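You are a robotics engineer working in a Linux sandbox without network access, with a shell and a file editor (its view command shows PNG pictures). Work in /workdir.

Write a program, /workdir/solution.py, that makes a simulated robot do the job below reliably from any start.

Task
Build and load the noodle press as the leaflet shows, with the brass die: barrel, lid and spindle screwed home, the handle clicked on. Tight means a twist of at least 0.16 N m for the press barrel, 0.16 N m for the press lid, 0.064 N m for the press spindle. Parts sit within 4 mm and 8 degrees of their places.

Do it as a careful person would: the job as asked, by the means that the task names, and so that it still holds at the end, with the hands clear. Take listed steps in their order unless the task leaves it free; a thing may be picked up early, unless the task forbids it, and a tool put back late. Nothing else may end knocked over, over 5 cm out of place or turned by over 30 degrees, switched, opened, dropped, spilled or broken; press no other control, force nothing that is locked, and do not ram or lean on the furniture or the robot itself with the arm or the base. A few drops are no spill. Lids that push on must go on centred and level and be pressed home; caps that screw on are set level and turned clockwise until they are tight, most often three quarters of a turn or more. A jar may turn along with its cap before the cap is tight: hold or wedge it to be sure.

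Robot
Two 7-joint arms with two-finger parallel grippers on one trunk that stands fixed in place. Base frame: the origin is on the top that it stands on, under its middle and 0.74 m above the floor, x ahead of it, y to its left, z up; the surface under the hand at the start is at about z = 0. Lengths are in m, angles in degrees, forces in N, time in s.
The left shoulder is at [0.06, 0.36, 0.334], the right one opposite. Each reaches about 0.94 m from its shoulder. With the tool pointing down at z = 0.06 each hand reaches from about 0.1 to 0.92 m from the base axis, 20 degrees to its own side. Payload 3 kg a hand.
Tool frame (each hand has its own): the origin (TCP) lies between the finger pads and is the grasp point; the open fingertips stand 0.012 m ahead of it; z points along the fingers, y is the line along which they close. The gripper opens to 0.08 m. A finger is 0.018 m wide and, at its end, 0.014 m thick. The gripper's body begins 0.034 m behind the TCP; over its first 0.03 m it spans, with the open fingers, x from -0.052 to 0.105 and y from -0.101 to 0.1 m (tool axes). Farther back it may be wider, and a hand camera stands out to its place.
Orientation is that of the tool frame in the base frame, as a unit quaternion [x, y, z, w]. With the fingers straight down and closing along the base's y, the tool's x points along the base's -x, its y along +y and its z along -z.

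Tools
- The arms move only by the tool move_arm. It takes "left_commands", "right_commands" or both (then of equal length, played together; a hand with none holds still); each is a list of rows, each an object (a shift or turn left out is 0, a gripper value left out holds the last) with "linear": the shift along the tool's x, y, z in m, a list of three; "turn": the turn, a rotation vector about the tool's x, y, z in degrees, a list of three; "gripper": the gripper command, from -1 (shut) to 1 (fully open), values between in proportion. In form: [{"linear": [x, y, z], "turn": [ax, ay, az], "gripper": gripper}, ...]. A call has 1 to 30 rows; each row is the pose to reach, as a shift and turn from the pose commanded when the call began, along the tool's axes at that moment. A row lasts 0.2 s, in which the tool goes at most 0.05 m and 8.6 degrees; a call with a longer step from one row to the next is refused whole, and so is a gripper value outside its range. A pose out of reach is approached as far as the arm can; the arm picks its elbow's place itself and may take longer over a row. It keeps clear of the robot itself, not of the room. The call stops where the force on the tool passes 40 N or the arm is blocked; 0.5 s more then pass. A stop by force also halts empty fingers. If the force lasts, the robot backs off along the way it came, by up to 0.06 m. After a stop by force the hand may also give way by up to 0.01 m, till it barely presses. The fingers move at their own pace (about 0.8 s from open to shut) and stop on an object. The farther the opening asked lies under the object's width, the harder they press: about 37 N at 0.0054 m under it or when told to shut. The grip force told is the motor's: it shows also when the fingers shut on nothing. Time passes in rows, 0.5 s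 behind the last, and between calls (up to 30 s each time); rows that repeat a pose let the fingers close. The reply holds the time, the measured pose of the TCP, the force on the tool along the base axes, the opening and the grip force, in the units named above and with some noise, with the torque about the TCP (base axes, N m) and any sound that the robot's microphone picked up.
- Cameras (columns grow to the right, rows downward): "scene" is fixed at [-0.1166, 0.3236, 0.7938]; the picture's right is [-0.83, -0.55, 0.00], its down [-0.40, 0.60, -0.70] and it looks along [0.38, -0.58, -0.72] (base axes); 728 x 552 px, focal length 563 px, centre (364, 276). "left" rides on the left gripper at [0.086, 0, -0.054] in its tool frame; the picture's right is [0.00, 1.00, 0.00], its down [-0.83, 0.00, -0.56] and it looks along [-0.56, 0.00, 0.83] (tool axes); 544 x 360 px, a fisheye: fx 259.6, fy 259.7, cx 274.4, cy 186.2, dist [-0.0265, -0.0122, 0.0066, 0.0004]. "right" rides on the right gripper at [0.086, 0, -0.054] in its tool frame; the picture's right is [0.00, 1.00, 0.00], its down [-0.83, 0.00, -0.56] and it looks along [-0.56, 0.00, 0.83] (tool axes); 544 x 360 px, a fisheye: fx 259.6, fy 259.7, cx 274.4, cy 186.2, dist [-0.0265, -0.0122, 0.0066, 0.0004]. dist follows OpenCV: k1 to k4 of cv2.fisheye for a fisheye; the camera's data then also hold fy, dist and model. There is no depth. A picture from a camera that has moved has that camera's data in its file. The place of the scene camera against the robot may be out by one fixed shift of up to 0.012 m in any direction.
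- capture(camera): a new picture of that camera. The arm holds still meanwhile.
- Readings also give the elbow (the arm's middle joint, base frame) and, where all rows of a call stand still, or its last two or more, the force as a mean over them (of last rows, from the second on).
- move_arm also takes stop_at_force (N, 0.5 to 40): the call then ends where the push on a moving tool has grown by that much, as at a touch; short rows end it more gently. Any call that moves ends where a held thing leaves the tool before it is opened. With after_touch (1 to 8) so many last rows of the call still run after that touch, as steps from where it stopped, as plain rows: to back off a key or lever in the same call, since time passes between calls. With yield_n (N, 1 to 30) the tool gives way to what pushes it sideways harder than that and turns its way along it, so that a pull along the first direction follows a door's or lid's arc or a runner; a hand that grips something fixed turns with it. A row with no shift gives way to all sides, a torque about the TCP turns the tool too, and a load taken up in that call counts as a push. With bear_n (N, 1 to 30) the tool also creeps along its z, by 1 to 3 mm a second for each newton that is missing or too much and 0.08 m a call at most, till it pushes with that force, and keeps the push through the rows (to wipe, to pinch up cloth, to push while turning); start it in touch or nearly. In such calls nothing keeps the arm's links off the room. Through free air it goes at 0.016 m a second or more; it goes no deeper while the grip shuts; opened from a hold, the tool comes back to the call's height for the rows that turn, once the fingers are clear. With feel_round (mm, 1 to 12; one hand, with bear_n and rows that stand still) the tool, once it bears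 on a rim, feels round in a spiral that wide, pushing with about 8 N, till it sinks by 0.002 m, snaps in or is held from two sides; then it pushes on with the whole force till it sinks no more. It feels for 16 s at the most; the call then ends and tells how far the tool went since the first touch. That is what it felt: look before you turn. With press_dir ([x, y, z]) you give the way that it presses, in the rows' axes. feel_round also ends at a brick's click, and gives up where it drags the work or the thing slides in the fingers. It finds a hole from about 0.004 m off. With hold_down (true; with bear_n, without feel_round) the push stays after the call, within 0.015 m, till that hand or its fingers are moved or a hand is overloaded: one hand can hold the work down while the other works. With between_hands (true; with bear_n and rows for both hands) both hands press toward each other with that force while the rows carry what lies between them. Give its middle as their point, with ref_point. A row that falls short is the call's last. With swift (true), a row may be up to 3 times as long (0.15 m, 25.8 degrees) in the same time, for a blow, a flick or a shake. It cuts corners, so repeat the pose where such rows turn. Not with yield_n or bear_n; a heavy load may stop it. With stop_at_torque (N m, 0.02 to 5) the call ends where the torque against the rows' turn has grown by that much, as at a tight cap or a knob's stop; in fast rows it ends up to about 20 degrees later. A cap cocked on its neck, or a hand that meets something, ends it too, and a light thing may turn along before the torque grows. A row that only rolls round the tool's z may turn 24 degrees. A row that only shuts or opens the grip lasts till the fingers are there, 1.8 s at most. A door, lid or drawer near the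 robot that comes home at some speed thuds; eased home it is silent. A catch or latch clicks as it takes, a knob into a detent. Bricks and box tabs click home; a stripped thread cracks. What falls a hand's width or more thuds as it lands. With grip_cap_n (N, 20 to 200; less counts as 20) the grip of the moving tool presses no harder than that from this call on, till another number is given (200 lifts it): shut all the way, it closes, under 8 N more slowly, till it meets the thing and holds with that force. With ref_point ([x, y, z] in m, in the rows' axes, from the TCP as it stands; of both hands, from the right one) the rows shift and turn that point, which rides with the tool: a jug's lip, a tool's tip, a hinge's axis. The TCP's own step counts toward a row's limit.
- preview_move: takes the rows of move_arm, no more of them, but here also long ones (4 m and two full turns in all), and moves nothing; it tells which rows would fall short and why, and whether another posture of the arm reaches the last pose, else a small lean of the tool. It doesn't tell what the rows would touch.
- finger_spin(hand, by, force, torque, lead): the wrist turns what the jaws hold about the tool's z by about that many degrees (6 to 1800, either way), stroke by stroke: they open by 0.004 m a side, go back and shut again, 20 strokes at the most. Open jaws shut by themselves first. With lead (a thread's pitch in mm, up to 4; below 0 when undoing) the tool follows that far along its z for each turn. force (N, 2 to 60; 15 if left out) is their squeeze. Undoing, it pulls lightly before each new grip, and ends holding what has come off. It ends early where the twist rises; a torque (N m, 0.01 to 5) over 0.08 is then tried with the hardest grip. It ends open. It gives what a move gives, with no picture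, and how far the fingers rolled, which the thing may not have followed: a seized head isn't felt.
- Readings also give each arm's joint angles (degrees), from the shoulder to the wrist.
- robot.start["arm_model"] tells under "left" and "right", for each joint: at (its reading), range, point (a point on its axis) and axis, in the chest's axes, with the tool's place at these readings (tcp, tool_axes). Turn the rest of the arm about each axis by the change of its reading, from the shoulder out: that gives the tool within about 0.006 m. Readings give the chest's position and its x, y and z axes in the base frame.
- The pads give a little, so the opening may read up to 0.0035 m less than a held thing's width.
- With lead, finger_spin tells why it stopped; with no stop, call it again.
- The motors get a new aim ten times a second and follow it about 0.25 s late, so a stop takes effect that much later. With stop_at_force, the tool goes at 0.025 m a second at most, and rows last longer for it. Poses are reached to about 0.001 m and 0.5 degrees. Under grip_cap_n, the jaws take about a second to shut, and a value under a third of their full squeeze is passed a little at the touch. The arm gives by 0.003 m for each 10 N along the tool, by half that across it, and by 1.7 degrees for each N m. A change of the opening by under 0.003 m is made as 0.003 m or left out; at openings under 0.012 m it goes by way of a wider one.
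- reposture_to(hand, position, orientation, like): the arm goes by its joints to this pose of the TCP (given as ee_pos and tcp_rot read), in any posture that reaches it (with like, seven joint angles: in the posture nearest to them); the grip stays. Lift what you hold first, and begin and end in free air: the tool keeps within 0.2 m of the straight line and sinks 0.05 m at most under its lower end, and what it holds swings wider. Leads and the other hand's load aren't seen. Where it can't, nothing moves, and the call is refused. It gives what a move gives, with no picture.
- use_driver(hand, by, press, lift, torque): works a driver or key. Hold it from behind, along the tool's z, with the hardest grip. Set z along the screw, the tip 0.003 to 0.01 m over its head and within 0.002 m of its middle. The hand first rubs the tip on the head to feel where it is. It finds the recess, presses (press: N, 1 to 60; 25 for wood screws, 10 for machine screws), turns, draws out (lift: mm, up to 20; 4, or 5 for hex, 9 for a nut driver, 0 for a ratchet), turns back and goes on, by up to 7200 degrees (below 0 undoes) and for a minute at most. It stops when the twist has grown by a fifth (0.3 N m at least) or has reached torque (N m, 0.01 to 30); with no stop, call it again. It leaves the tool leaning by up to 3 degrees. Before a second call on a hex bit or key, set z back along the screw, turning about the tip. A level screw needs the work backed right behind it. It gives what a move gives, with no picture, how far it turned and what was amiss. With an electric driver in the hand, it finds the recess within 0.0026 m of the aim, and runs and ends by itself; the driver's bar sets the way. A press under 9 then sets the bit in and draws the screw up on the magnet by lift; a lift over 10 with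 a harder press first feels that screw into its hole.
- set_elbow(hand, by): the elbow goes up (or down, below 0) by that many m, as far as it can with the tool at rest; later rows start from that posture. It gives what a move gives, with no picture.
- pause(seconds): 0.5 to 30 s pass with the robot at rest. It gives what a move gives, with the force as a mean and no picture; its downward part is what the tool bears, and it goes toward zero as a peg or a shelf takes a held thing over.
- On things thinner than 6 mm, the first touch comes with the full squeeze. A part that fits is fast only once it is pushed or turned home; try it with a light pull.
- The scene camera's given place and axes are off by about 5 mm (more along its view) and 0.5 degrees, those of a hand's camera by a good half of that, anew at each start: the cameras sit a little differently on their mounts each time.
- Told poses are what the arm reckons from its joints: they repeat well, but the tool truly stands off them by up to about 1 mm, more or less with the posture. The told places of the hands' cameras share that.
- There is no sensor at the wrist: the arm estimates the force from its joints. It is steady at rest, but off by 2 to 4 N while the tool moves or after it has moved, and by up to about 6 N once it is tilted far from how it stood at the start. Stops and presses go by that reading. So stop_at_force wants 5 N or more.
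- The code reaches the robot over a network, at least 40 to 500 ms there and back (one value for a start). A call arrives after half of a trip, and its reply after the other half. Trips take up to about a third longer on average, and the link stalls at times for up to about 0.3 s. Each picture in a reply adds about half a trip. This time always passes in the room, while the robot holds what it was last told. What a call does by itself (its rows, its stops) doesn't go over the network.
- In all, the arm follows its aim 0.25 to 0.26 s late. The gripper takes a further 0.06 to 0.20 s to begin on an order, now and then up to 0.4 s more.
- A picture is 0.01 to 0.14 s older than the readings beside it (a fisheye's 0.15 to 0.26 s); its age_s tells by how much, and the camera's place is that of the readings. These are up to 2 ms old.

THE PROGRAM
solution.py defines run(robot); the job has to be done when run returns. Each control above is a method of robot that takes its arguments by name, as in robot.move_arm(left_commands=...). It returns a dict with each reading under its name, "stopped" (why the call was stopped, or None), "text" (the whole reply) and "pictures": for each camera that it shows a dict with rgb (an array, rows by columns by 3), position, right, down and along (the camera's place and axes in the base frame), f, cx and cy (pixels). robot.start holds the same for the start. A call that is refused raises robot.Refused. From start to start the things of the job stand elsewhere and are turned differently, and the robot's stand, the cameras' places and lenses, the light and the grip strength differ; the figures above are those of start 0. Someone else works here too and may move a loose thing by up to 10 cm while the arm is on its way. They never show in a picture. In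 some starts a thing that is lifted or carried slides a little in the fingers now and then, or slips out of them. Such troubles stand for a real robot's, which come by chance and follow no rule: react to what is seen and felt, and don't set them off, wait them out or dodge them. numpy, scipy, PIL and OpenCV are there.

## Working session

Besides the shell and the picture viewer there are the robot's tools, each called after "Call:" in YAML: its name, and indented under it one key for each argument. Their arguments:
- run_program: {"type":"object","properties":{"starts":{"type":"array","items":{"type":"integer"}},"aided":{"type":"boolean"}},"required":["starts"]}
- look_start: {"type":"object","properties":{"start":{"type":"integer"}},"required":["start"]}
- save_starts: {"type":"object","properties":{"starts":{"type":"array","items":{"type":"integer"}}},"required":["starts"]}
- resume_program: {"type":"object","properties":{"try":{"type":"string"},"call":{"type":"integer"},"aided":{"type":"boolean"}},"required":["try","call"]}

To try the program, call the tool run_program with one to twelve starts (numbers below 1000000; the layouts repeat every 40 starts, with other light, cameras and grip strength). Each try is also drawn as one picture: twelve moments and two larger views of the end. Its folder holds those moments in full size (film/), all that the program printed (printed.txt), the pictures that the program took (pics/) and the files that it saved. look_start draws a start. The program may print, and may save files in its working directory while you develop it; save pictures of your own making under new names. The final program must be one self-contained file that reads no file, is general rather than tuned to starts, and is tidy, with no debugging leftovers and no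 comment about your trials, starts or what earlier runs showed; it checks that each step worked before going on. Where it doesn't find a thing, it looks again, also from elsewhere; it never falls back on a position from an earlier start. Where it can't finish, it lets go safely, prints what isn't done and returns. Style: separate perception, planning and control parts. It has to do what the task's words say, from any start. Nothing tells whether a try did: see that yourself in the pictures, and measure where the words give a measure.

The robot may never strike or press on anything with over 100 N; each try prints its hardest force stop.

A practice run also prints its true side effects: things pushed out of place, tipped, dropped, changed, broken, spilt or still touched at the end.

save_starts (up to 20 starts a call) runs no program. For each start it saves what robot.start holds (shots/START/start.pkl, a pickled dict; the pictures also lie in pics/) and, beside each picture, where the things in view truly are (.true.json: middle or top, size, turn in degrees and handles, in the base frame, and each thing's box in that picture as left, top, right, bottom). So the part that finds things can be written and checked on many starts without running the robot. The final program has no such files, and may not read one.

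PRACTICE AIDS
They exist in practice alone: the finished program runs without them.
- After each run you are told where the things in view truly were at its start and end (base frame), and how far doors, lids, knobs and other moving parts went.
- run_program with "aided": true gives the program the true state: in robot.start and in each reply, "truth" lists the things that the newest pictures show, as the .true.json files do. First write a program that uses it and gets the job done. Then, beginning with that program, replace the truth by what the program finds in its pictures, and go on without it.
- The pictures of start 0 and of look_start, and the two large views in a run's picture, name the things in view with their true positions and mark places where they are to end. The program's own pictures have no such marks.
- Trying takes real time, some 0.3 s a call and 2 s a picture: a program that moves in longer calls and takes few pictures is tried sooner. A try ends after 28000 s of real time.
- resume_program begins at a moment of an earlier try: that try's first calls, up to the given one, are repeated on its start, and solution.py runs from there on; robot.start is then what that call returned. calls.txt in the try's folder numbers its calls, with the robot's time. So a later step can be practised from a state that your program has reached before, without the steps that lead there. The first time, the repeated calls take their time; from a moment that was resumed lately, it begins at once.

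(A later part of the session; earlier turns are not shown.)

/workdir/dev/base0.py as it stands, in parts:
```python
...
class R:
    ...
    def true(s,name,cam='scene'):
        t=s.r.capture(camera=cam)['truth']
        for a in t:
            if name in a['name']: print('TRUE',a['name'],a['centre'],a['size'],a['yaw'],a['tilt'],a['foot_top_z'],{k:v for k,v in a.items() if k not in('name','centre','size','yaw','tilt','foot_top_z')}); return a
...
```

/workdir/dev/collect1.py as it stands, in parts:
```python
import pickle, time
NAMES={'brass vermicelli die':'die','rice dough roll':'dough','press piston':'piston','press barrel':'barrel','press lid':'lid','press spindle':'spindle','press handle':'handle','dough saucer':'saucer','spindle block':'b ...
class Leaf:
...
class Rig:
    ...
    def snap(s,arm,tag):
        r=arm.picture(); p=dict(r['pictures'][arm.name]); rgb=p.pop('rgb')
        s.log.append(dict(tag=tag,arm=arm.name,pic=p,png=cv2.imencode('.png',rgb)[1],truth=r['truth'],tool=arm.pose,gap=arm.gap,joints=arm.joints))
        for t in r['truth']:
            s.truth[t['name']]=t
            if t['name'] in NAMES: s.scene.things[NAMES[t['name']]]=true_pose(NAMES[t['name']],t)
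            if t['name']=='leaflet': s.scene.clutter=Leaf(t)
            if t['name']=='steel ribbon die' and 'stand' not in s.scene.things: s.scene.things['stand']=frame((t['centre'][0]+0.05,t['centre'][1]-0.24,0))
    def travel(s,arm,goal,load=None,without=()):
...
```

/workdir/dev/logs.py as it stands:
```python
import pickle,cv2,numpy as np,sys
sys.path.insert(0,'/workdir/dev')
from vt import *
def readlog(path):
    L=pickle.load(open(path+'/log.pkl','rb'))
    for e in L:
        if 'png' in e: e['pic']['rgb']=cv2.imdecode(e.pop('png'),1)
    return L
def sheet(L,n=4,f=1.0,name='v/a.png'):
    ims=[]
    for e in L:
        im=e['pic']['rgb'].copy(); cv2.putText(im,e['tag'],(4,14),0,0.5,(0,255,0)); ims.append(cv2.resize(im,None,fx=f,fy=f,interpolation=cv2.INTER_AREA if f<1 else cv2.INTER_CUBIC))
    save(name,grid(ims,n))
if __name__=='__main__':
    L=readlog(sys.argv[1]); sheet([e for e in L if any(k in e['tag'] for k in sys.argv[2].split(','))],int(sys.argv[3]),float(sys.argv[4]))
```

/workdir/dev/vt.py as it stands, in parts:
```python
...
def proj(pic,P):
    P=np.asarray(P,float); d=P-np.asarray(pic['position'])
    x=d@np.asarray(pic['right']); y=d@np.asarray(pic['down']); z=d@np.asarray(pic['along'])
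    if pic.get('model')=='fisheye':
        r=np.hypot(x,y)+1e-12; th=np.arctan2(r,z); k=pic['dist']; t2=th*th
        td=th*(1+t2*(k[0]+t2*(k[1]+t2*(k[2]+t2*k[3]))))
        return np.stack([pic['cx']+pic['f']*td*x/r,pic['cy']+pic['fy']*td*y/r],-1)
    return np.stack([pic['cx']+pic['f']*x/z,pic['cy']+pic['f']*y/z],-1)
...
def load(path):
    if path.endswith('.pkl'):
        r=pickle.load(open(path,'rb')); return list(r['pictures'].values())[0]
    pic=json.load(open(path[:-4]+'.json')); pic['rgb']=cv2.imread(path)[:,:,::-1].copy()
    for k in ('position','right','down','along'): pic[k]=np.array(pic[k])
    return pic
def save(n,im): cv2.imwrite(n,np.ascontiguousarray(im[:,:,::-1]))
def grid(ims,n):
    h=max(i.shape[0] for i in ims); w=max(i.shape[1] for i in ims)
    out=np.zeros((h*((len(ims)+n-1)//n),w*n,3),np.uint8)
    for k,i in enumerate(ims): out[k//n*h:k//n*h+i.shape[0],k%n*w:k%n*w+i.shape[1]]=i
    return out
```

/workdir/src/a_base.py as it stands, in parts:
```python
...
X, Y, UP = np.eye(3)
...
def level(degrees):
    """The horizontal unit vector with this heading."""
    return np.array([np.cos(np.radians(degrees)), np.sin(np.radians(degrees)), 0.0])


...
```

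View /workdir/v/b.png

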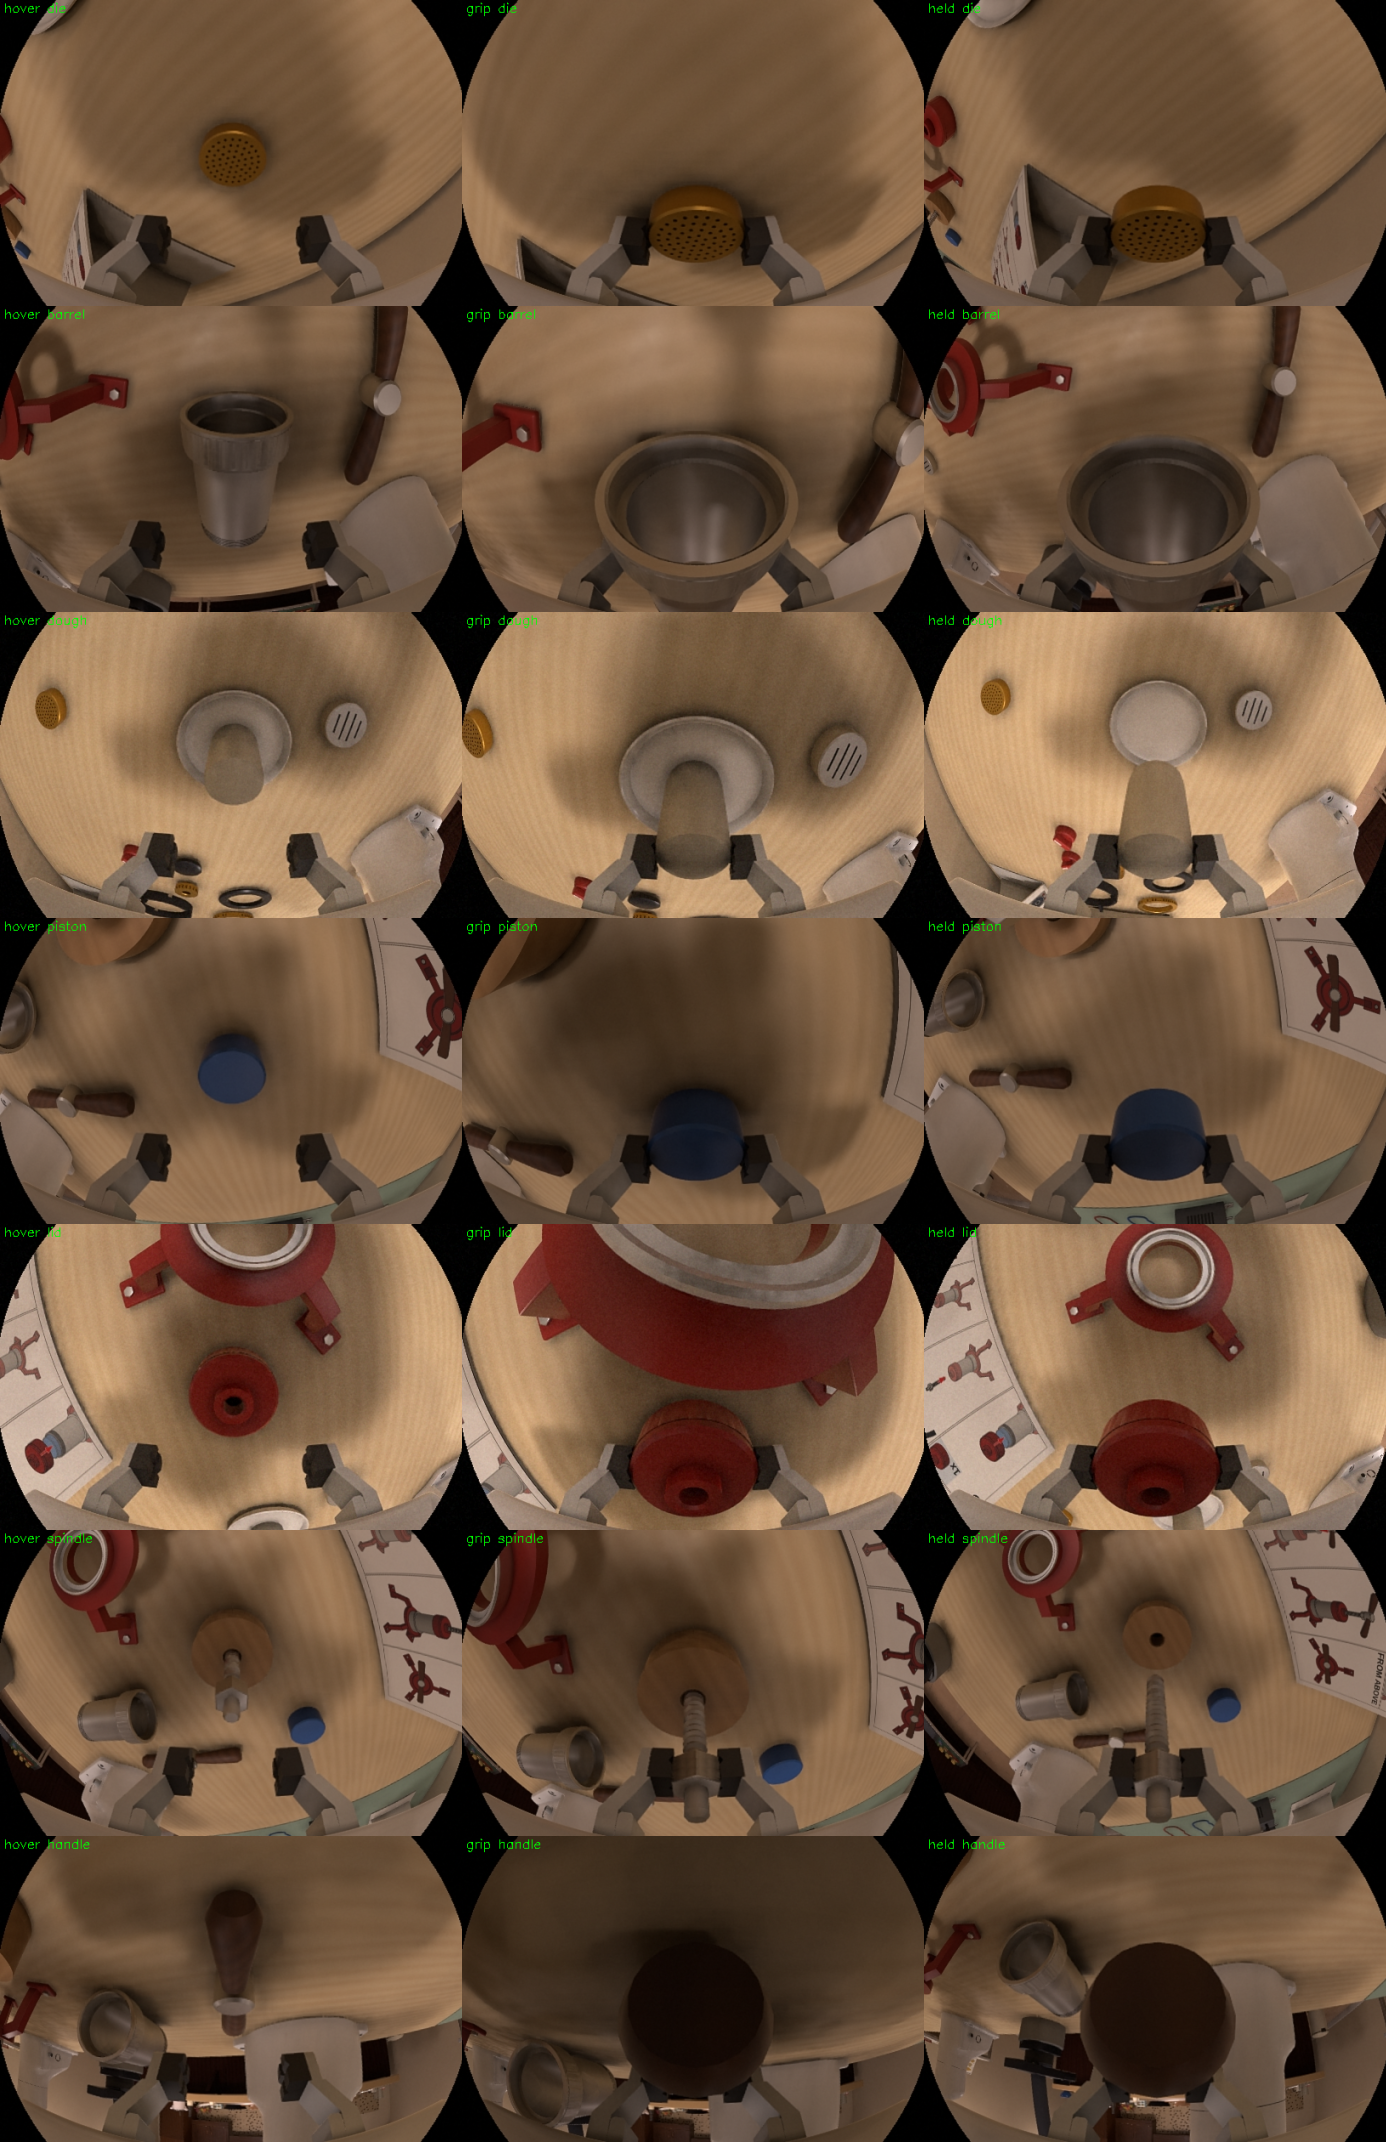

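View /workdir/v/a.png

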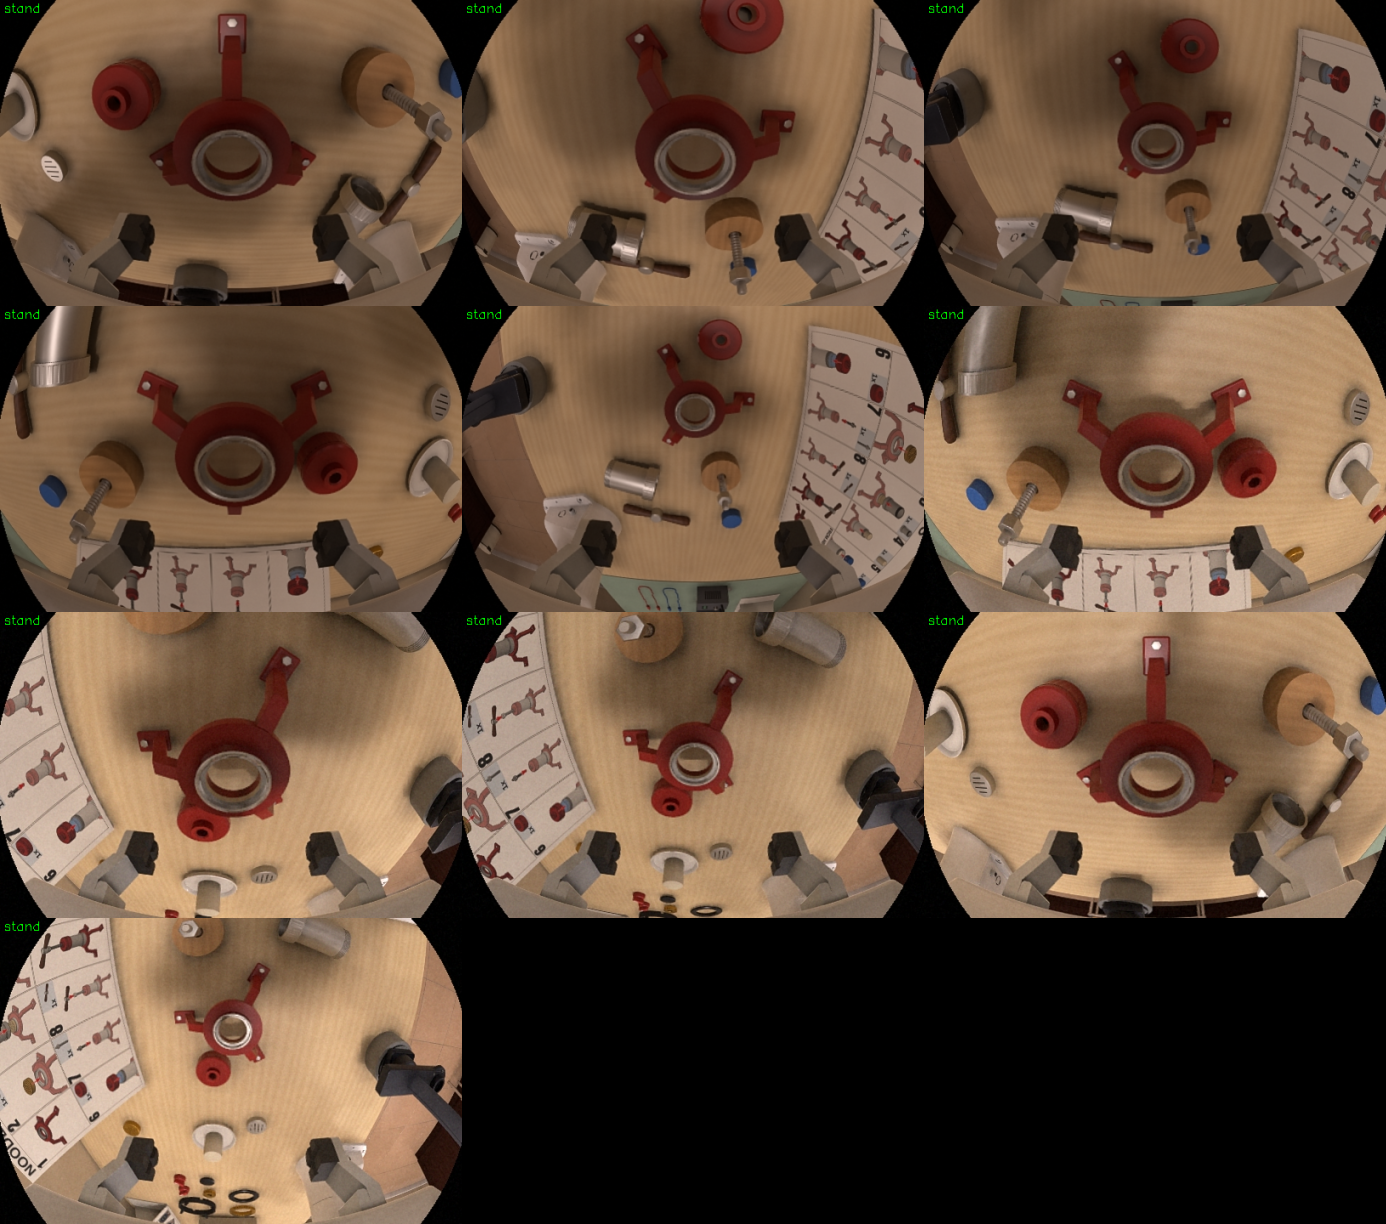

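```bash
cd /workdir; for r in runs/026_* runs/027_*; do echo "== $r"; cut -c1-170 $r/printed.txt | grep -v "^stand"; done
```

```text
== runs/026_start1
t 139.7
die 352 plan 0.5s [('left', 0, np.float64(1.5)), ('right', 0, np.float64(1.5))]
   gap 0.0429 36.0 0.0429 in hand [ 0.  0. -0.]
barrel 2 plan 0.2s [('right', 0, np.float64(2.4)), ('right', 0, np.float64(3.0))]
   gap 0.0498 35.9 0.0498 in hand [ 0. -3. -0.]
dough 316 plan 0.4s [('left', -15, np.float64(1.7)), ('left', -15, np.float64(1.7))]
   gap 0.0365 1.0 0.0365 in hand [ 0.  0. -1.]
piston 238 plan 0.4s [('right', 0, np.float64(1.6)), ('right', 0, np.float64(1.7))]
   gap 0.0426 35.7 0.0426 in hand [0. 0. 0.]
lid 256 plan 0.5s [('right', 0, np.float64(1.5)), ('left', 0, np.float64(1.6))]
   gap 0.0585 36.4 0.0585 in hand [-1. -1. -1.]
spindle 0 plan 0.0s []
handle 0 plan 0.0s []
== runs/026_start2
t 99.4
die 196 plan 0.4s [('right', 0, np.float64(1.9)), ('left', 0, np.float64(1.9))]
   gap 0.0433 38.7 0.0433 in hand [ 0. -1.  0.]
barrel 36 plan 0.2s [('left', 0, np.float64(1.7)), ('right', 0, np.float64(1.7))]
   trouble reposture_to was refused: it found no way there; nothing moved
   SLIP at [-0.00022736  0.00038246  0.10009066] [{'name': 'press barrel', 'centre': [0.438, -0.017, 0.029], 'size': [0.058, 0.058, 0.092], 'yaw': 83.0, 'tilt': 92, 'foot
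dough 578 plan 0.5s [('left', 0, np.float64(1.5)), ('left', 0, np.float64(1.5))]
   trouble the part slipped out of the fingers
piston 198 plan 0.4s [('right', 0, np.float64(1.5)), ('left', 0, np.float64(1.6))]
   SLIP at [-0.0006 -0.0006  0.0857] [{'name': 'press piston', 'centre': [0.39, -0.131, 0.012], 'size': [0.044, 0.044, 0.024], 'yaw': 100.0, 'tilt': 0, 'foot_top_z': [0.0
lid 96 plan 0.3s [('right', -30, np.float64(2.2)), ('right', -30, np.float64(2.2))]
   gap 0.0585 38.4 0.0585 in hand [ 0.  0. -0.]
spindle 92 plan 0.2s [('left', 0, np.float64(1.5)), ('left', 0, np.float64(1.6))]
   gap 0.0195 39.0 0.0195 in hand [0. 0. 0.]
handle 16 plan 0.1s [('right', 0, np.float64(1.5)), ('right', 0, np.float64(1.7))]
   gap 0.025 38.8 0.025 in hand [ 0.  0. -1.]
== runs/027_start10
die 184 [('l', 0, 1.5)] gap 0.0428 28.8 0.0428 [ 0.  1. -0.] 0
barrel 18 [('l', -30, 2.2)] gap 0.0499 29.3 0.0499 [-1. -0.  1.] 93
dough 392 [('r', 15, 1.7)] gap 0.0351 2.9 0.0351 [-1.  0.  0.] 0
piston 436 [('l', 0, 1.5)] gap 0.0429 29.0 0.0429 [0. 0. 0.] 0
lid 326 [('r', 0, 1.5)] gap 0.0578 28.6 0.0578 [ 0.  0. -1.] 0
spindle 168 [('l', 0, 1.5)] gap 0.0195 28.6 0.0195 [1. 1. 0.] 1
handle 10 [('l', 0, 1.5)] gap 0.025 29.3 0.025 [ 1.  0. -1.] 0
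== runs/027_start11
die 92 [('r', 0, 2.0)] SLIP at [0.   0.   0.09] [(array([0.001, 0.   , 0.007]), 0)]
barrel 50 [('r', 0, 1.7)] gap 0.05 38.0 0.05 [ 2.  3. -0.] 93
dough 276 [('r', 0, 1.7)] gap 0.0364 0.1 0.0364 [   8.    1. -100.] 0
   trouble the right arm did not get through: stopped in row 7 (right hand): the force on the tool changed by as much as was asked; the commanded pose now lies on the row
piston 152 [('r', 0, 1.7)]    trouble there is no free way for the right arm
gap 0.0422 37.8 0.0422 [-1. -1.  0.] 0
lid 188 [('l', 0, 1.6)] gap 0.0585 37.8 0.0585 [ 1.  1. -1.] 0
spindle 4 [('r', -15, 3.7)] gap 0.0 27.2 0.0 [  -2.    0. -100.] 107
handle 4 [('l', -30, 4.2)]    trouble the left arm did not get through: the arm fell short
gap 0.0252 37.6 0.0252 [ 1. -2.  0.] 0
== runs/027_start14
die 380 [('r', 0, 1.5)] gap 0.0433 36.6 0.0433 [ 0. -1. -0.] 0
barrel 4 [('l', 0, 1.7)] SLIP at [0.    0.001 0.093] [(array([-0.016, -0.04 , -0.001]), 93)]
dough 642 [('r', 0, 1.5)]    low park [ 0.147  -0.2022  0.2055]
SLIP at [ 0.    -0.     0.038] [(array([0.001, 0.   , 0.068]), 0)]
piston 148 [('r', -15, 1.8)] gap 0.0421 35.9 0.0421 [-1.  0.  0.] 0
   trouble the right arm did not get through: stopped in row 11 (right hand): the force on the tool changed by as much as was asked; the commanded pose now lies on the ro
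lid 186 [('r', 0, 1.5)] gap 0.0577 35.6 0.0577 [ 0.  0. -1.] 0
spindle 88 [('l', 15, 1.7)] gap 0.0195 36.0 0.0195 [0. 0. 0.] 1
handle 18 [('r', 0, 1.5)] gap 0.0251 36.2 0.0251 [ 0. -1. -1.] 0
== runs/027_start19
die 172 [('r', 0, 1.7)] gap 0.0432 31.3 0.0429 [ 0.  0. -1.] 0
barrel 0 [] dough 286 [('l', 0, 1.5)] gap 0.0368 2.2 0.0368 [1. 1. 0.] 0
piston 318 [('l', 0, 1.6)] gap 0.0426 32.0 0.0426 [-1.  1.  0.] 0
lid 402 [('l', 0, 1.5)] gap 0.0586 32.0 0.0586 [ 0.  1. -1.] 0
spindle 158 [('l', 0, 1.5)] gap 0.0195 32.5 0.0195 [-1.  1. -1.] 0
handle 20 [('r', 0, 1.6)] gap 0.025 32.3 0.025 [ 1. -1. -1.] 0
== runs/027_start3
die 332 [('l', 0, 1.5)] gap 0.0428 32.8 0.0428 [ 1.  0. -0.] 0
barrel 4 [('l', 0, 2.7)] gap 0.0499 33.1 0.0499 [ 0. -2.  0.] 92
dough 548 [('r', 0, 1.5)] gap 0.0357 2.5 0.0357 [2. 0. 0.] 0
piston 384 [('l', 0, 1.5)] gap 0.0422 33.1 0.0422 [1. 0. 0.] 0
lid 156 [('r', -15, 2.0)] gap 0.0586 33.2 0.0586 [ 1.  0. -1.] 0
spindle 148 [('l', 0, 1.5)] gap 0.0195 33.1 0.0195 [0. 0. 0.] 1
handle 6 [('l', 30, 2.7)] gap 0.0251 32.6 0.0251 [ 0.  0. -1.] 1
== runs/027_start4
die 304 [('l', 0, 1.5)] gap 0.043 36.5 0.043 [-1.  0. -0.] 0
barrel 36 [('r', 0, 1.6)] gap 0.05 37.6 0.05 [-1.  1. -0.] 93
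dough 492 [('r', 0, 1.5)] gap 0.0365 1.9 0.0365 [ 1. -1.  0.] 0
piston 312 [('l', 0, 1.5)] SLIP at [0.    0.    0.101] [(array([0.   , 0.001, 0.012]), 0)]
lid 108 [('r', -15, 1.7)] gap 0.0585 37.0 0.0585 [ 0. -1. -1.] 0
spindle 134 [('l', 0, 1.5)] gap 0.0195 37.2 0.0195 [-1.  1.  0.] 1
handle 24 [('r', -15, 1.8)] gap 0.025 37.7 0.025 [-1.  1. -1.] 0
== runs/027_start5
die 114 [('l', 0, 1.5)] gap 0.0431 39.6 0.0431 [ 0.  1. -0.] 0
barrel 36 [('l', 0, 1.5)] gap 0.0499 40.3 0.0499 [-1. -0. -0.] 93
dough 532 [('r', 0, 1.5)] gap 0.035 3.0 0.035 [ 1. -1. -1.] 0
piston 282 [('r', 0, 1.5)] gap 0.0418 39.9 0.0418 [0. 0. 0.] 0
lid 306 [('r', 0, 1.5)] gap 0.0577 39.8 0.0577 [-1.  0. -0.] 0
spindle 132 [('l', 0, 1.5)] gap 0.0195 40.4 0.0195 [0. 0. 0.] 1
handle 16 [('r', 0, 1.6)] gap 0.0251 39.8 0.0251 [ 0. -1.  0.] 0
== runs/027_start6
die 62 [('r', 0, 1.8)] SLIP at [ 0.    -0.     0.072] [(array([-0.001,  0.   ,  0.007]), 0)]
barrel 24 [('r', 0, 1.6)]    trouble the left arm did not get through: stopped in row 6 (left hand): the force on the tool passed its limit at 46 N (the readings are from
   trouble the right arm did not get through: stopped in row 6 (right hand): the force on the tool passed its limit at 57 N (the readings are from after the stop); the co
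   trouble the right arm did not get through: stopped in row 6 (right hand): the force on the tool passed its limit at 54 N (the readings are from after the stop); the co
dough 540 [('r', 0, 1.5)] gap 0.0367 1.0 0.0367 [0. 1. 0.] 0
piston 112 [('r', 0, 1.6)] gap 0.0421 37.9 0.0421 [0. 0. 0.] 0
lid 178 [('l', 15, 1.8)] gap 0.0577 38.2 0.0577 [-1.  0. -1.] 0
spindle 124 [('l', 0, 1.5)] gap 0.0195 38.0 0.0195 [0. 0. 0.] 0
handle 14 [('l', 0, 1.8)] gap 0.025 37.8 0.025 [ 0. -1.  0.] 0
== runs/027_start7
die 24 [('r', -15, 2.4)] gap 0.0432 36.0 0.0432 [ 0. -1. -1.] 0
barrel 0 [] dough 514 [('l', 0, 1.5)] gap 0.0365 1.1 0.0365 [0. 0. 0.] 0
piston 374 [('l', 0, 1.5)] gap 0.0427 35.8 0.0427 [ 0. -1.  0.] 0
lid 312 [('r', 0, 1.6)] gap 0.0586 35.9 0.0586 [ 0.  0. -1.] 0
spindle 158 [('l', 0, 1.5)] gap 0.0194 36.1 0.0194 [0. 0. 0.] 0
handle 28 [('l', 0, 1.6)] gap 0.025 35.6 0.025 [0. 0. 0.] 0
== runs/027_start9
die 210 [('r', 0, 1.5)] gap 0.0432 39.8 0.0432 [ 0.  0. -1.] 0
barrel 34 [('r', 0, 1.5)] gap 0.0498 39.7 0.0498 [-5. -2. -0.] 93
dough 304 [('l', -15, 1.7)] gap 0.0354 1.5 0.0354 [-1.  0.  0.] 0
piston 222 [('l', 0, 1.5)] gap 0.0422 39.6 0.0422 [0. 0. 0.] 0
lid 126 [('r', 0, 1.6)] SLIP at [-0.001  0.     0.099] [(array([-0.071,  0.052,  0.02 ]), 176)]
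spindle 160 [('l', 0, 1.5)] gap 0.0194 40.0 0.0194 [0. 0. 0.] 1
handle 16 [('r', 0, 1.7)] gap 0.0252 39.8 0.0252 [ 1.  0. -1.] 0
```

```bash
cd /workdir; cat > dev/s2.py <<'E'
from logs import *
import glob
exec(open('src/a_base.py').read())
runs=sorted(glob.glob('runs/026_*')+glob.glob('runs/027_*'))
N={'brass vermicelli die':('die',.018,.014),'rice dough roll':('dough',.015,.064),'press piston':('piston',.018,.024),'press barrel':('barrel',.016,.03),'press lid':('lid',.024,.027),'press spindle':('spindle',.006,.086),'press handle':('handle',0,.013),'dough saucer':('saucer',.045,.01),'spindle block':('block',.03,.03),'steel ribbon die':('ribbon',.018,.014),'leaflet':('leaf',0,0)}
D={}
rng=np.random.default_rng(0)
for r in runs:
    L=readlog(r); S=[e for e in L if e['tag']=='survey']
    for e in S:
        p=e['pic']; im=cv2.GaussianBlur(p['rgb'].astype(np.float32),(0,0),1.0); lg=np.log(im+6)
        def samp(P):
            q=proj(p,P); ok=(q[:,1]>5)&(q[:,1]<240)&(np.hypot(q[:,0]-274,q[:,1]-186)<250)
            q=q[ok].round().astype(int); return lg[q[:,1],q[:,0]]
        G=np.c_[rng.uniform(.15,.5,3000),rng.uniform(-.6,.5,3000),np.zeros(3000)]
        t=samp(G); ref=np.median(t,0)
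        f=lambda v: np.c_[v[:,0]-v[:,1],v[:,2]-v[:,1],v.mean(1)]
        fr=np.median(f(t),0)
        if e is S[1] or e is S[2] or e is S[6]or e is S[7]: print(r[-8:],e['arm'],fr.round(3),end=' | ' if e is not S[7] else '\n')
        D.setdefault('table',[]).append(f(t[:60])-fr)
        for th in e['truth']:
            if th['name'] not in N: continue
            n,rad,z=N[th['name']]; c=np.array(th['centre']); a=rng.uniform(0,6.28,40); rr=rad*np.sqrt(rng.uniform(0,1,40))
            if n in('saucer','block'): rr=rad*rng.uniform(.75,1,40)
            P=np.c_[c[0]+rr*np.cos(a),c[1]+rr*np.sin(a),np.full(40,z)]
            if n=='handle': P=c+rng.choice([-1,1],40)[:,None]*rng.uniform(.025,.068,40)[:,None]*level(th['yaw'])
            if n=='leaf':
                u=rng.uniform(0.01,.12,40); P=np.array([*c[:2],0])+(u-.097)[:,None]*level(th['yaw']+90)+rng.uniform(-.2,.2,40)[:,None]*level(th['yaw'])+(u*1.73)[:,None]*UP
            v=samp(P)
            if len(v): D.setdefault(n,[]).append(f(v)-fr)
for k,v in D.items():
    v=np.vstack(v); print(k.ljust(8),*[np.percentile(v[:,i],[3,20,50,80,97]).round(2) for i in range(3)])
im=np.full((900,900,3),255,np.uint8)
cols=dict(table=(0,0,0),die=(200,160,0),dough=(0,200,0),piston=(0,0,255),barrel=(120,120,120),lid=(255,0,0),spindle=(0,200,200),handle=(120,50,0),saucer=(255,0,255),block=(255,140,0),ribbon=(100,100,255),leaf=(200,200,120))
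for j,(k,v) in enumerate(D.items()):
    v=np.vstack(v); v=v[rng.permutation(len(v))[:700]]
    for a,b,_ in v: cv2.circle(im,(int(300+a*550),int(500-b*550)),1,cols[k],-1)
    cv2.putText(im,k,(780,20+20*j),0,.6,cols[k],2)
save('v/a.png',im)
E
python3 dev/s2.py
```

```text
6_start1 right [ 0.207 -0.291  4.881] | 6_start1 right [ 0.198 -0.276  4.829] | 6_start1 left [ 0.191 -0.266  4.831] | 6_start1 left [ 0.198 -0.267  4.764]
6_start2 right [ 0.138 -0.254  4.704] | 6_start2 right [ 0.137 -0.252  4.737] | 6_start2 left [ 0.216 -0.304  4.68 ] | 6_start2 left [ 0.215 -0.304  4.57 ]
_start10 right [ 0.183 -0.324  4.785] | _start10 right [ 0.168 -0.312  4.754] | _start10 left [ 0.242 -0.367  4.698] | _start10 left [ 0.243 -0.359  4.756]
_start11 right [ 0.206 -0.262  4.751] | _start11 right [ 0.202 -0.255  4.723] | _start11 left [ 0.197 -0.262  4.661] | _start11 left [ 0.202 -0.264  4.477]
_start14 right [ 0.182 -0.241  4.49 ] | _start14 right [ 0.182 -0.244  4.563] | _start14 left [ 0.14  -0.232  4.595] | _start14 left [ 0.145 -0.242  4.52 ]
_start19 right [ 0.256 -0.342  4.638] | _start19 right [ 0.242 -0.321  4.672] | _start19 left [ 0.156 -0.326  4.5  ] | _start19 left [ 0.158 -0.322  4.48 ]
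7_start3 right [ 0.215 -0.276  4.858] | 7_start3 right [ 0.211 -0.274  4.973] | 7_start3 left [ 0.253 -0.31   4.758] | 7_start3 left [ 0.256 -0.307  4.61 ]
7_start4 right [ 0.105 -0.233  4.655] | 7_start4 right [ 0.094 -0.228  4.836] | 7_start4 left [ 0.186 -0.303  4.835] | 7_start4 left [ 0.192 -0.302  4.569]
7_start5 right [ 0.261 -0.344  4.592] | 7_start5 right [ 0.254 -0.34   4.615] | 7_start5 left [ 0.241 -0.352  4.624] | 7_start5 left [ 0.244 -0.346  4.577]
7_start6 right [ 0.152 -0.265  4.697] | 7_start6 right [ 0.152 -0.267  4.814] | 7_start6 left [ 0.212 -0.332  4.766] | 7_start6 left [ 0.21  -0.326  4.63 ]
7_start7 right [ 0.202 -0.269  4.789] | 7_start7 right [ 0.186 -0.254  4.781] | 7_start7 left [ 0.212 -0.278  4.755] | 7_start7 left [ 0.215 -0.273  4.705]
7_start9 right [ 0.212 -0.33   4.922] | 7_start9 right [ 0.198 -0.319  4.927] | 7_start9 left [ 0.242 -0.322  4.799] | 7_start9 left [ 0.247 -0.321  4.712]
table    [-0.14 -0.01  0.    0.01  0.18] [-0.06 -0.02 -0.    0.02  0.21] [-0.76 -0.19 -0.    0.12  0.23]
die      [0.07 0.12 0.14 0.17 0.19] [-0.77 -0.68 -0.62 -0.57 -0.33] [-0.68 -0.52 -0.24 -0.1   0.19]
piston   [-0.58 -0.54 -0.49 -0.42 -0.14] [0.34 0.64 0.68 0.71 0.74] [-0.7  -0.56 -0.33 -0.24 -0.15]
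lid      [0.21 0.69 0.84 0.91 1.09] [-0.02  0.06  0.13  0.18  0.26] [-1.59 -1.11 -0.84 -0.67 -0.22]
spindle  [-0.14 -0.11 -0.09 -0.06 -0.01] [0.05 0.13 0.18 0.21 0.24] [-0.45 -0.19  0.04  0.27  0.53]
handle   [0.11 0.13 0.15 0.18 0.22] [-0.07 -0.01  0.04  0.07  0.09] [-0.99 -0.87 -0.76 -0.65 -0.53]
block    [-0.09  0.09  0.12  0.13  0.16] [-0.2  -0.16 -0.11 -0.06  0.18] [-0.61 -0.47 -0.2  -0.07  0.17]
leaf     [-0.13 -0.11 -0.1  -0.08  0.24] [0.15 0.18 0.19 0.2  0.23] [-0.65  0.    0.27  0.34  0.39]
dough    [-0.09 -0.08 -0.07 -0.05 -0.04] [0.04 0.09 0.11 0.12 0.13] [-0.19 -0.02  0.12  0.22  0.32]
saucer   [-0.13 -0.11 -0.1  -0.08 -0.06] [0.1  0.16 0.19 0.21 0.25] [-0.27 -0.07  0.15  0.27  0.48]
ribbon   [-0.15 -0.13 -0.11 -0.1  -0.06] [0.15 0.2  0.22 0.24 0.26] [-0.24 -0.    0.19  0.39  0.6 ]
barrel   [-0.14 -0.12 -0.09 -0.06 -0.01] [0.06 0.14 0.19 0.22 0.25] [-0.33 -0.14  0.06  0.33  0.62]
```

View /workdir/v/a.png

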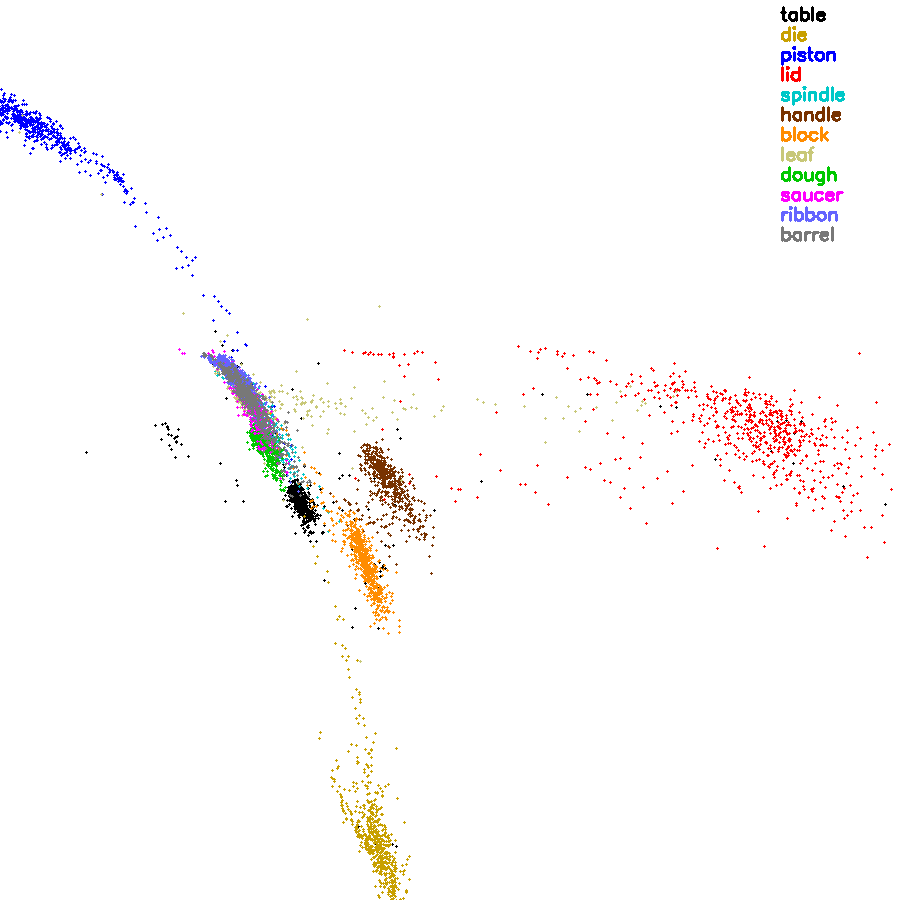

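```bash
cd /workdir; cat > dev/s3.py <<'E'
import json,glob,numpy as np,cv2,sys
sys.path.insert(0,'dev')
from vt import *
ims=[]; allp={}
for s in range(20):
    T={}
    for f in glob.glob(f'shots/{s}/pics/*.true.json')+glob.glob(f'shots/{s}/*.true.json'):
        d=json.load(open(f))
        for t in (d if isinstance(d,list) else d.get('things',[])): T[t['name']]=t
    allp[s]=T
    im=np.full((260,400,3),255,np.uint8); k=330
    P=lambda x,y:(int(200-y*k),int(250-x*k))
    for sy in(.36,-.36):
        cv2.circle(im,P(.06,sy),int(.3*k),(220,220,220),1); cv2.circle(im,P(.06,sy),int(.795*k),(220,220,220),1); cv2.circle(im,P(.06,sy),int(.1*k),(160,160,160),1)
    cv2.circle(im,P(0,0),int(.048*k),(0,0,0),1)
    for n,t in T.items():
        c=t['centre']; col={'press lid':(255,0,0),'press piston':(0,0,255),'brass vermicelli die':(200,160,0),'spindle block':(255,120,0),'dough saucer':(0,200,0)}.get(n,(90,90,90))
        if n in('press barrel','press handle','leaflet'):
            sz=(.092,.058) if n=='press barrel' else t['size'][:2]; a=np.radians(t['yaw']); u=np.array([np.cos(a),np.sin(a)]); v=u[::-1]*[-1,1]
            cv2.polylines(im,[np.array([P(*(c[:2]+i*sz[0]/2*u+j*sz[1]/2*v)) for i,j in((1,1),(1,-1),(-1,-1),(-1,1))])],True,col)
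        else: cv2.circle(im,P(*c[:2]),int(t['size'][0]/2*k),col,1)
        if n=='steel ribbon die':
            S=np.array(c[:2])+(.05,-.24); cv2.circle(im,P(*S),int(.04*k),(160,0,0),2)
            for a in(0,120,240): cv2.line(im,P(*S),P(*(S+.095*np.array([np.cos(np.radians(a)),np.sin(np.radians(a))]))),(160,0,0),3)
    cv2.putText(im,str(s),(4,14),0,.5,(0,0,0)); ims.append(im)
    b=T.get('spindle block')
    if b: print(s,[round(float(np.hypot(b['centre'][0]-.06,b['centre'][1]-y)),3) for y in(.36,-.36)],end='; ')
save('v/a.png',grid(ims,4))
names={n for T in allp.values() for n in T}
print()
for n in names:
    c=np.array([T[n]['centre'] for T in allp.values() if n in T]); print(n,len(c),c.min(0),c.max(0))
E
python3 dev/s3.py
```

```text
0 [0.721, 0.299]; 1 [0.45, 0.471]; 2 [0.686, 0.224]; 3 [0.628, 0.341]; 4 [0.549, 0.311]; 5 [0.699, 0.328]; 6 [0.733, 0.352]; 7 [0.502, 0.442]; 8 [0.732, 0.422]; 10 [0.543, 0.484]; 11 [0.615, 0.43]; 13 [0.716, 0.399]; 14 [0.792, 0.261]; 15 [0.459, 0.456]; 16 [0.734, 0.251]; 17 [0.603, 0.236]; 18 [0.428, 0.454]; 19 [0.446, 0.435]; 
rice dough roll 20 [0.278 0.066 0.034] [0.458 0.521 0.034]
brass vermicelli die 20 [ 0.111 -0.268  0.007] [0.555 0.425 0.007]
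gas knob 3 [0.425 0.43  0.014] [0.475 0.755 0.014]
press lid 20 [ 0.125 -0.487  0.019] [0.483 0.217 0.019]
spindle block 18 [ 0.245 -0.388  0.015] [0.467 0.016 0.015]
leaflet 20 [ 0.551 -0.276  0.133] [0.665 0.244 0.133]
press handle 20 [ 0.116 -0.586  0.012] [0.559 0.076 0.012]
press spindle 20 [ 0.228 -0.388  0.056] [0.467 0.016 0.056]
press barrel 20 [ 0.147 -0.207  0.027] [0.476 0.285 0.03 ]
dough saucer 15 [0.354 0.066 0.007] [0.458 0.521 0.007]
steel ribbon die 9 [0.21  0.03  0.007] [0.26  0.43  0.007]
inner cap 2 [0.34  0.635 0.007] [0.39  0.685 0.007]
press piston 20 [ 0.119 -0.523  0.012] [0.486 0.159 0.012]
```

View /workdir/v/a.png

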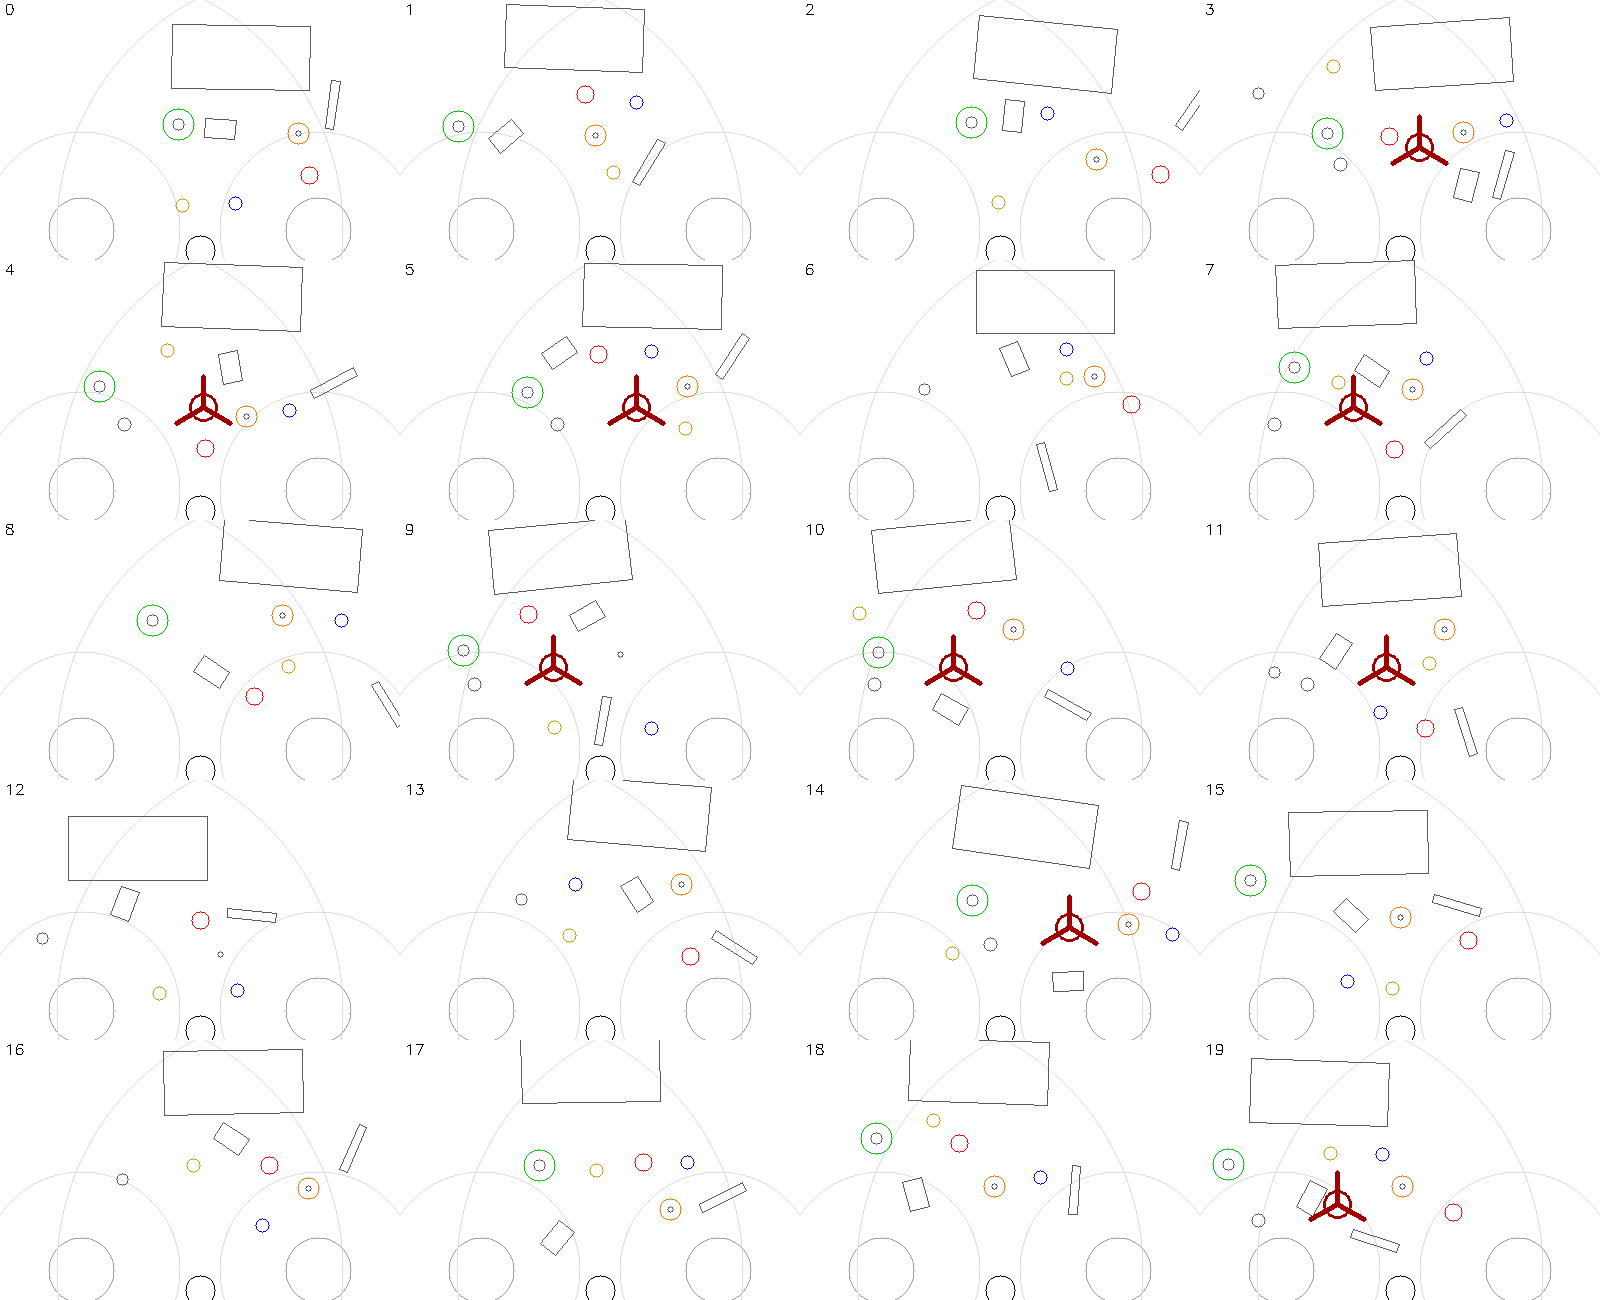

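```bash
cd /workdir; cat > dev/s4.py <<'E'
from logs import *
L=readlog('runs/027_start3'); S=[e for e in L if e['tag']=='stand']
ims=[cv2.resize(S[k]['pic']['rgb'][10:250,150:410],None,fx=3,fy=3,interpolation=cv2.INTER_CUBIC) for k in (5,8)]
e=[e for e in L if e['tag']=='held barrel'][0]
L=readlog('runs/027_start19'); S=[e for e in L if e['tag']=='stand']
ims+=[cv2.resize(S[k]['pic']['rgb'][10:330,100:447],None,fx=2.25,fy=2.25,interpolation=cv2.INTER_CUBIC) for k in (0,len(S)-3)]
save('v/a.png',grid(ims,2))
E
python3 dev/s4.py; ls runs/00[4-9]_start0 runs/01[0-9]_start0 runs/02[01]_start0 | tr '\n' ' ' | sed 's/calls.txt\|film.png\|film\|pics\|printed.txt\|solution.py//g'
```

```text
runs/004_start0:  die0.pkl die0.png die1.pkl die1.png die2.pkl die2.png die3.pkl die3.png die4.pkl die4.png die5.pkl die5.png die6.pkl die6.png die7.pkl die7.png die8.pkl die8.png       runs/005_start0: b0.pkl b0.png b1.pkl b1.png b10.pkl b10.png b11.pkl b11.png b2.pkl b2.png b3.pkl b3.png b4.pkl b4.png b5.pkl b5.png b6.pkl b6.png b7.pkl b7.png b8.pkl b8.png b9.pkl b9.png        runs/006_start0: b0.pkl b0.png b1.pkl b1.png b2.pkl b2.png b3.pkl b3.png b4.pkl b4.png b5.pkl b5.png b6.pkl b6.png b7.pkl b7.png b8.pkl b8.png        runs/007_start0: b0.pkl b0.png b1.pkl b1.png b2.pkl b2.png b3.pkl b3.png b4.pkl b4.png b5.pkl b5.png b6.pkl b6.png b7.pkl b7.png b8.pkl b8.png        runs/008_start0: b0.pkl b0.png b1.pkl b1.png        runs/009_start0: b0.pkl b0.png b1.pkl b1.png b2.pkl b2.png b3.pkl b3.png        runs/010_start0: b0.pkl b0.png b1.pkl b1.png b2.pkl b2.png b3.pkl b3.png b4.pkl b4.png b5.pkl b5.png        runs/012_start0:       runs/013_start0:     pis_in.pkl pis_in.png    runs/014_start0:    lid_on.pkl lid_on.png lidgrip.pkl lidgrip.png lidheld.pkl lidheld.png lidover.pkl lidover.png lidpre.pkl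 lidpre.png lidtouch.pkl lidtouch.png     runs/015_start0:       sp_on.pkl sp_on.png spgrip.pkl spgrip.png spheld.pkl spheld.png spover.pkl spover.png sppre.pkl sppre.png sppre2.pkl sppre2.png sptouch.pkl sptouch.png  runs/016_start0:       spgrip.pkl spgrip.png spheld.pkl spheld.png spover.pkl spover.png sppre.pkl sppre.png sppre2.pkl sppre2.png sptouch.pkl sptouch.png  runs/017_start0:       sp_on.pkl sp_on.png spgrip.pkl spgrip.png spheld.pkl spheld.png spover.pkl spover.png sppre2.pkl sppre2.png sptouch.pkl sptouch.png  runs/018_start0:    hgrip.pkl hgrip.png hheld.pkl hheld.png hover.pkl hover.png hpre.pkl hpre.png hpre2.pkl hpre2.png htouch.pkl htouch.png     runs/019_start0:    hgrip.pkl hgrip.png hheld.pkl hheld.png hover.pkl hover.png hpre.pkl hpre.png hpre2.pkl hpre2.png htouch.pkl htouch.png     runs/020_start0:    hgrip.pkl hgrip.png hheld.pkl hheld.png     runs/021_start0:    hdone.pkl hdone.png hover.pkl hover.png htouch.pkl htouch.png    
```

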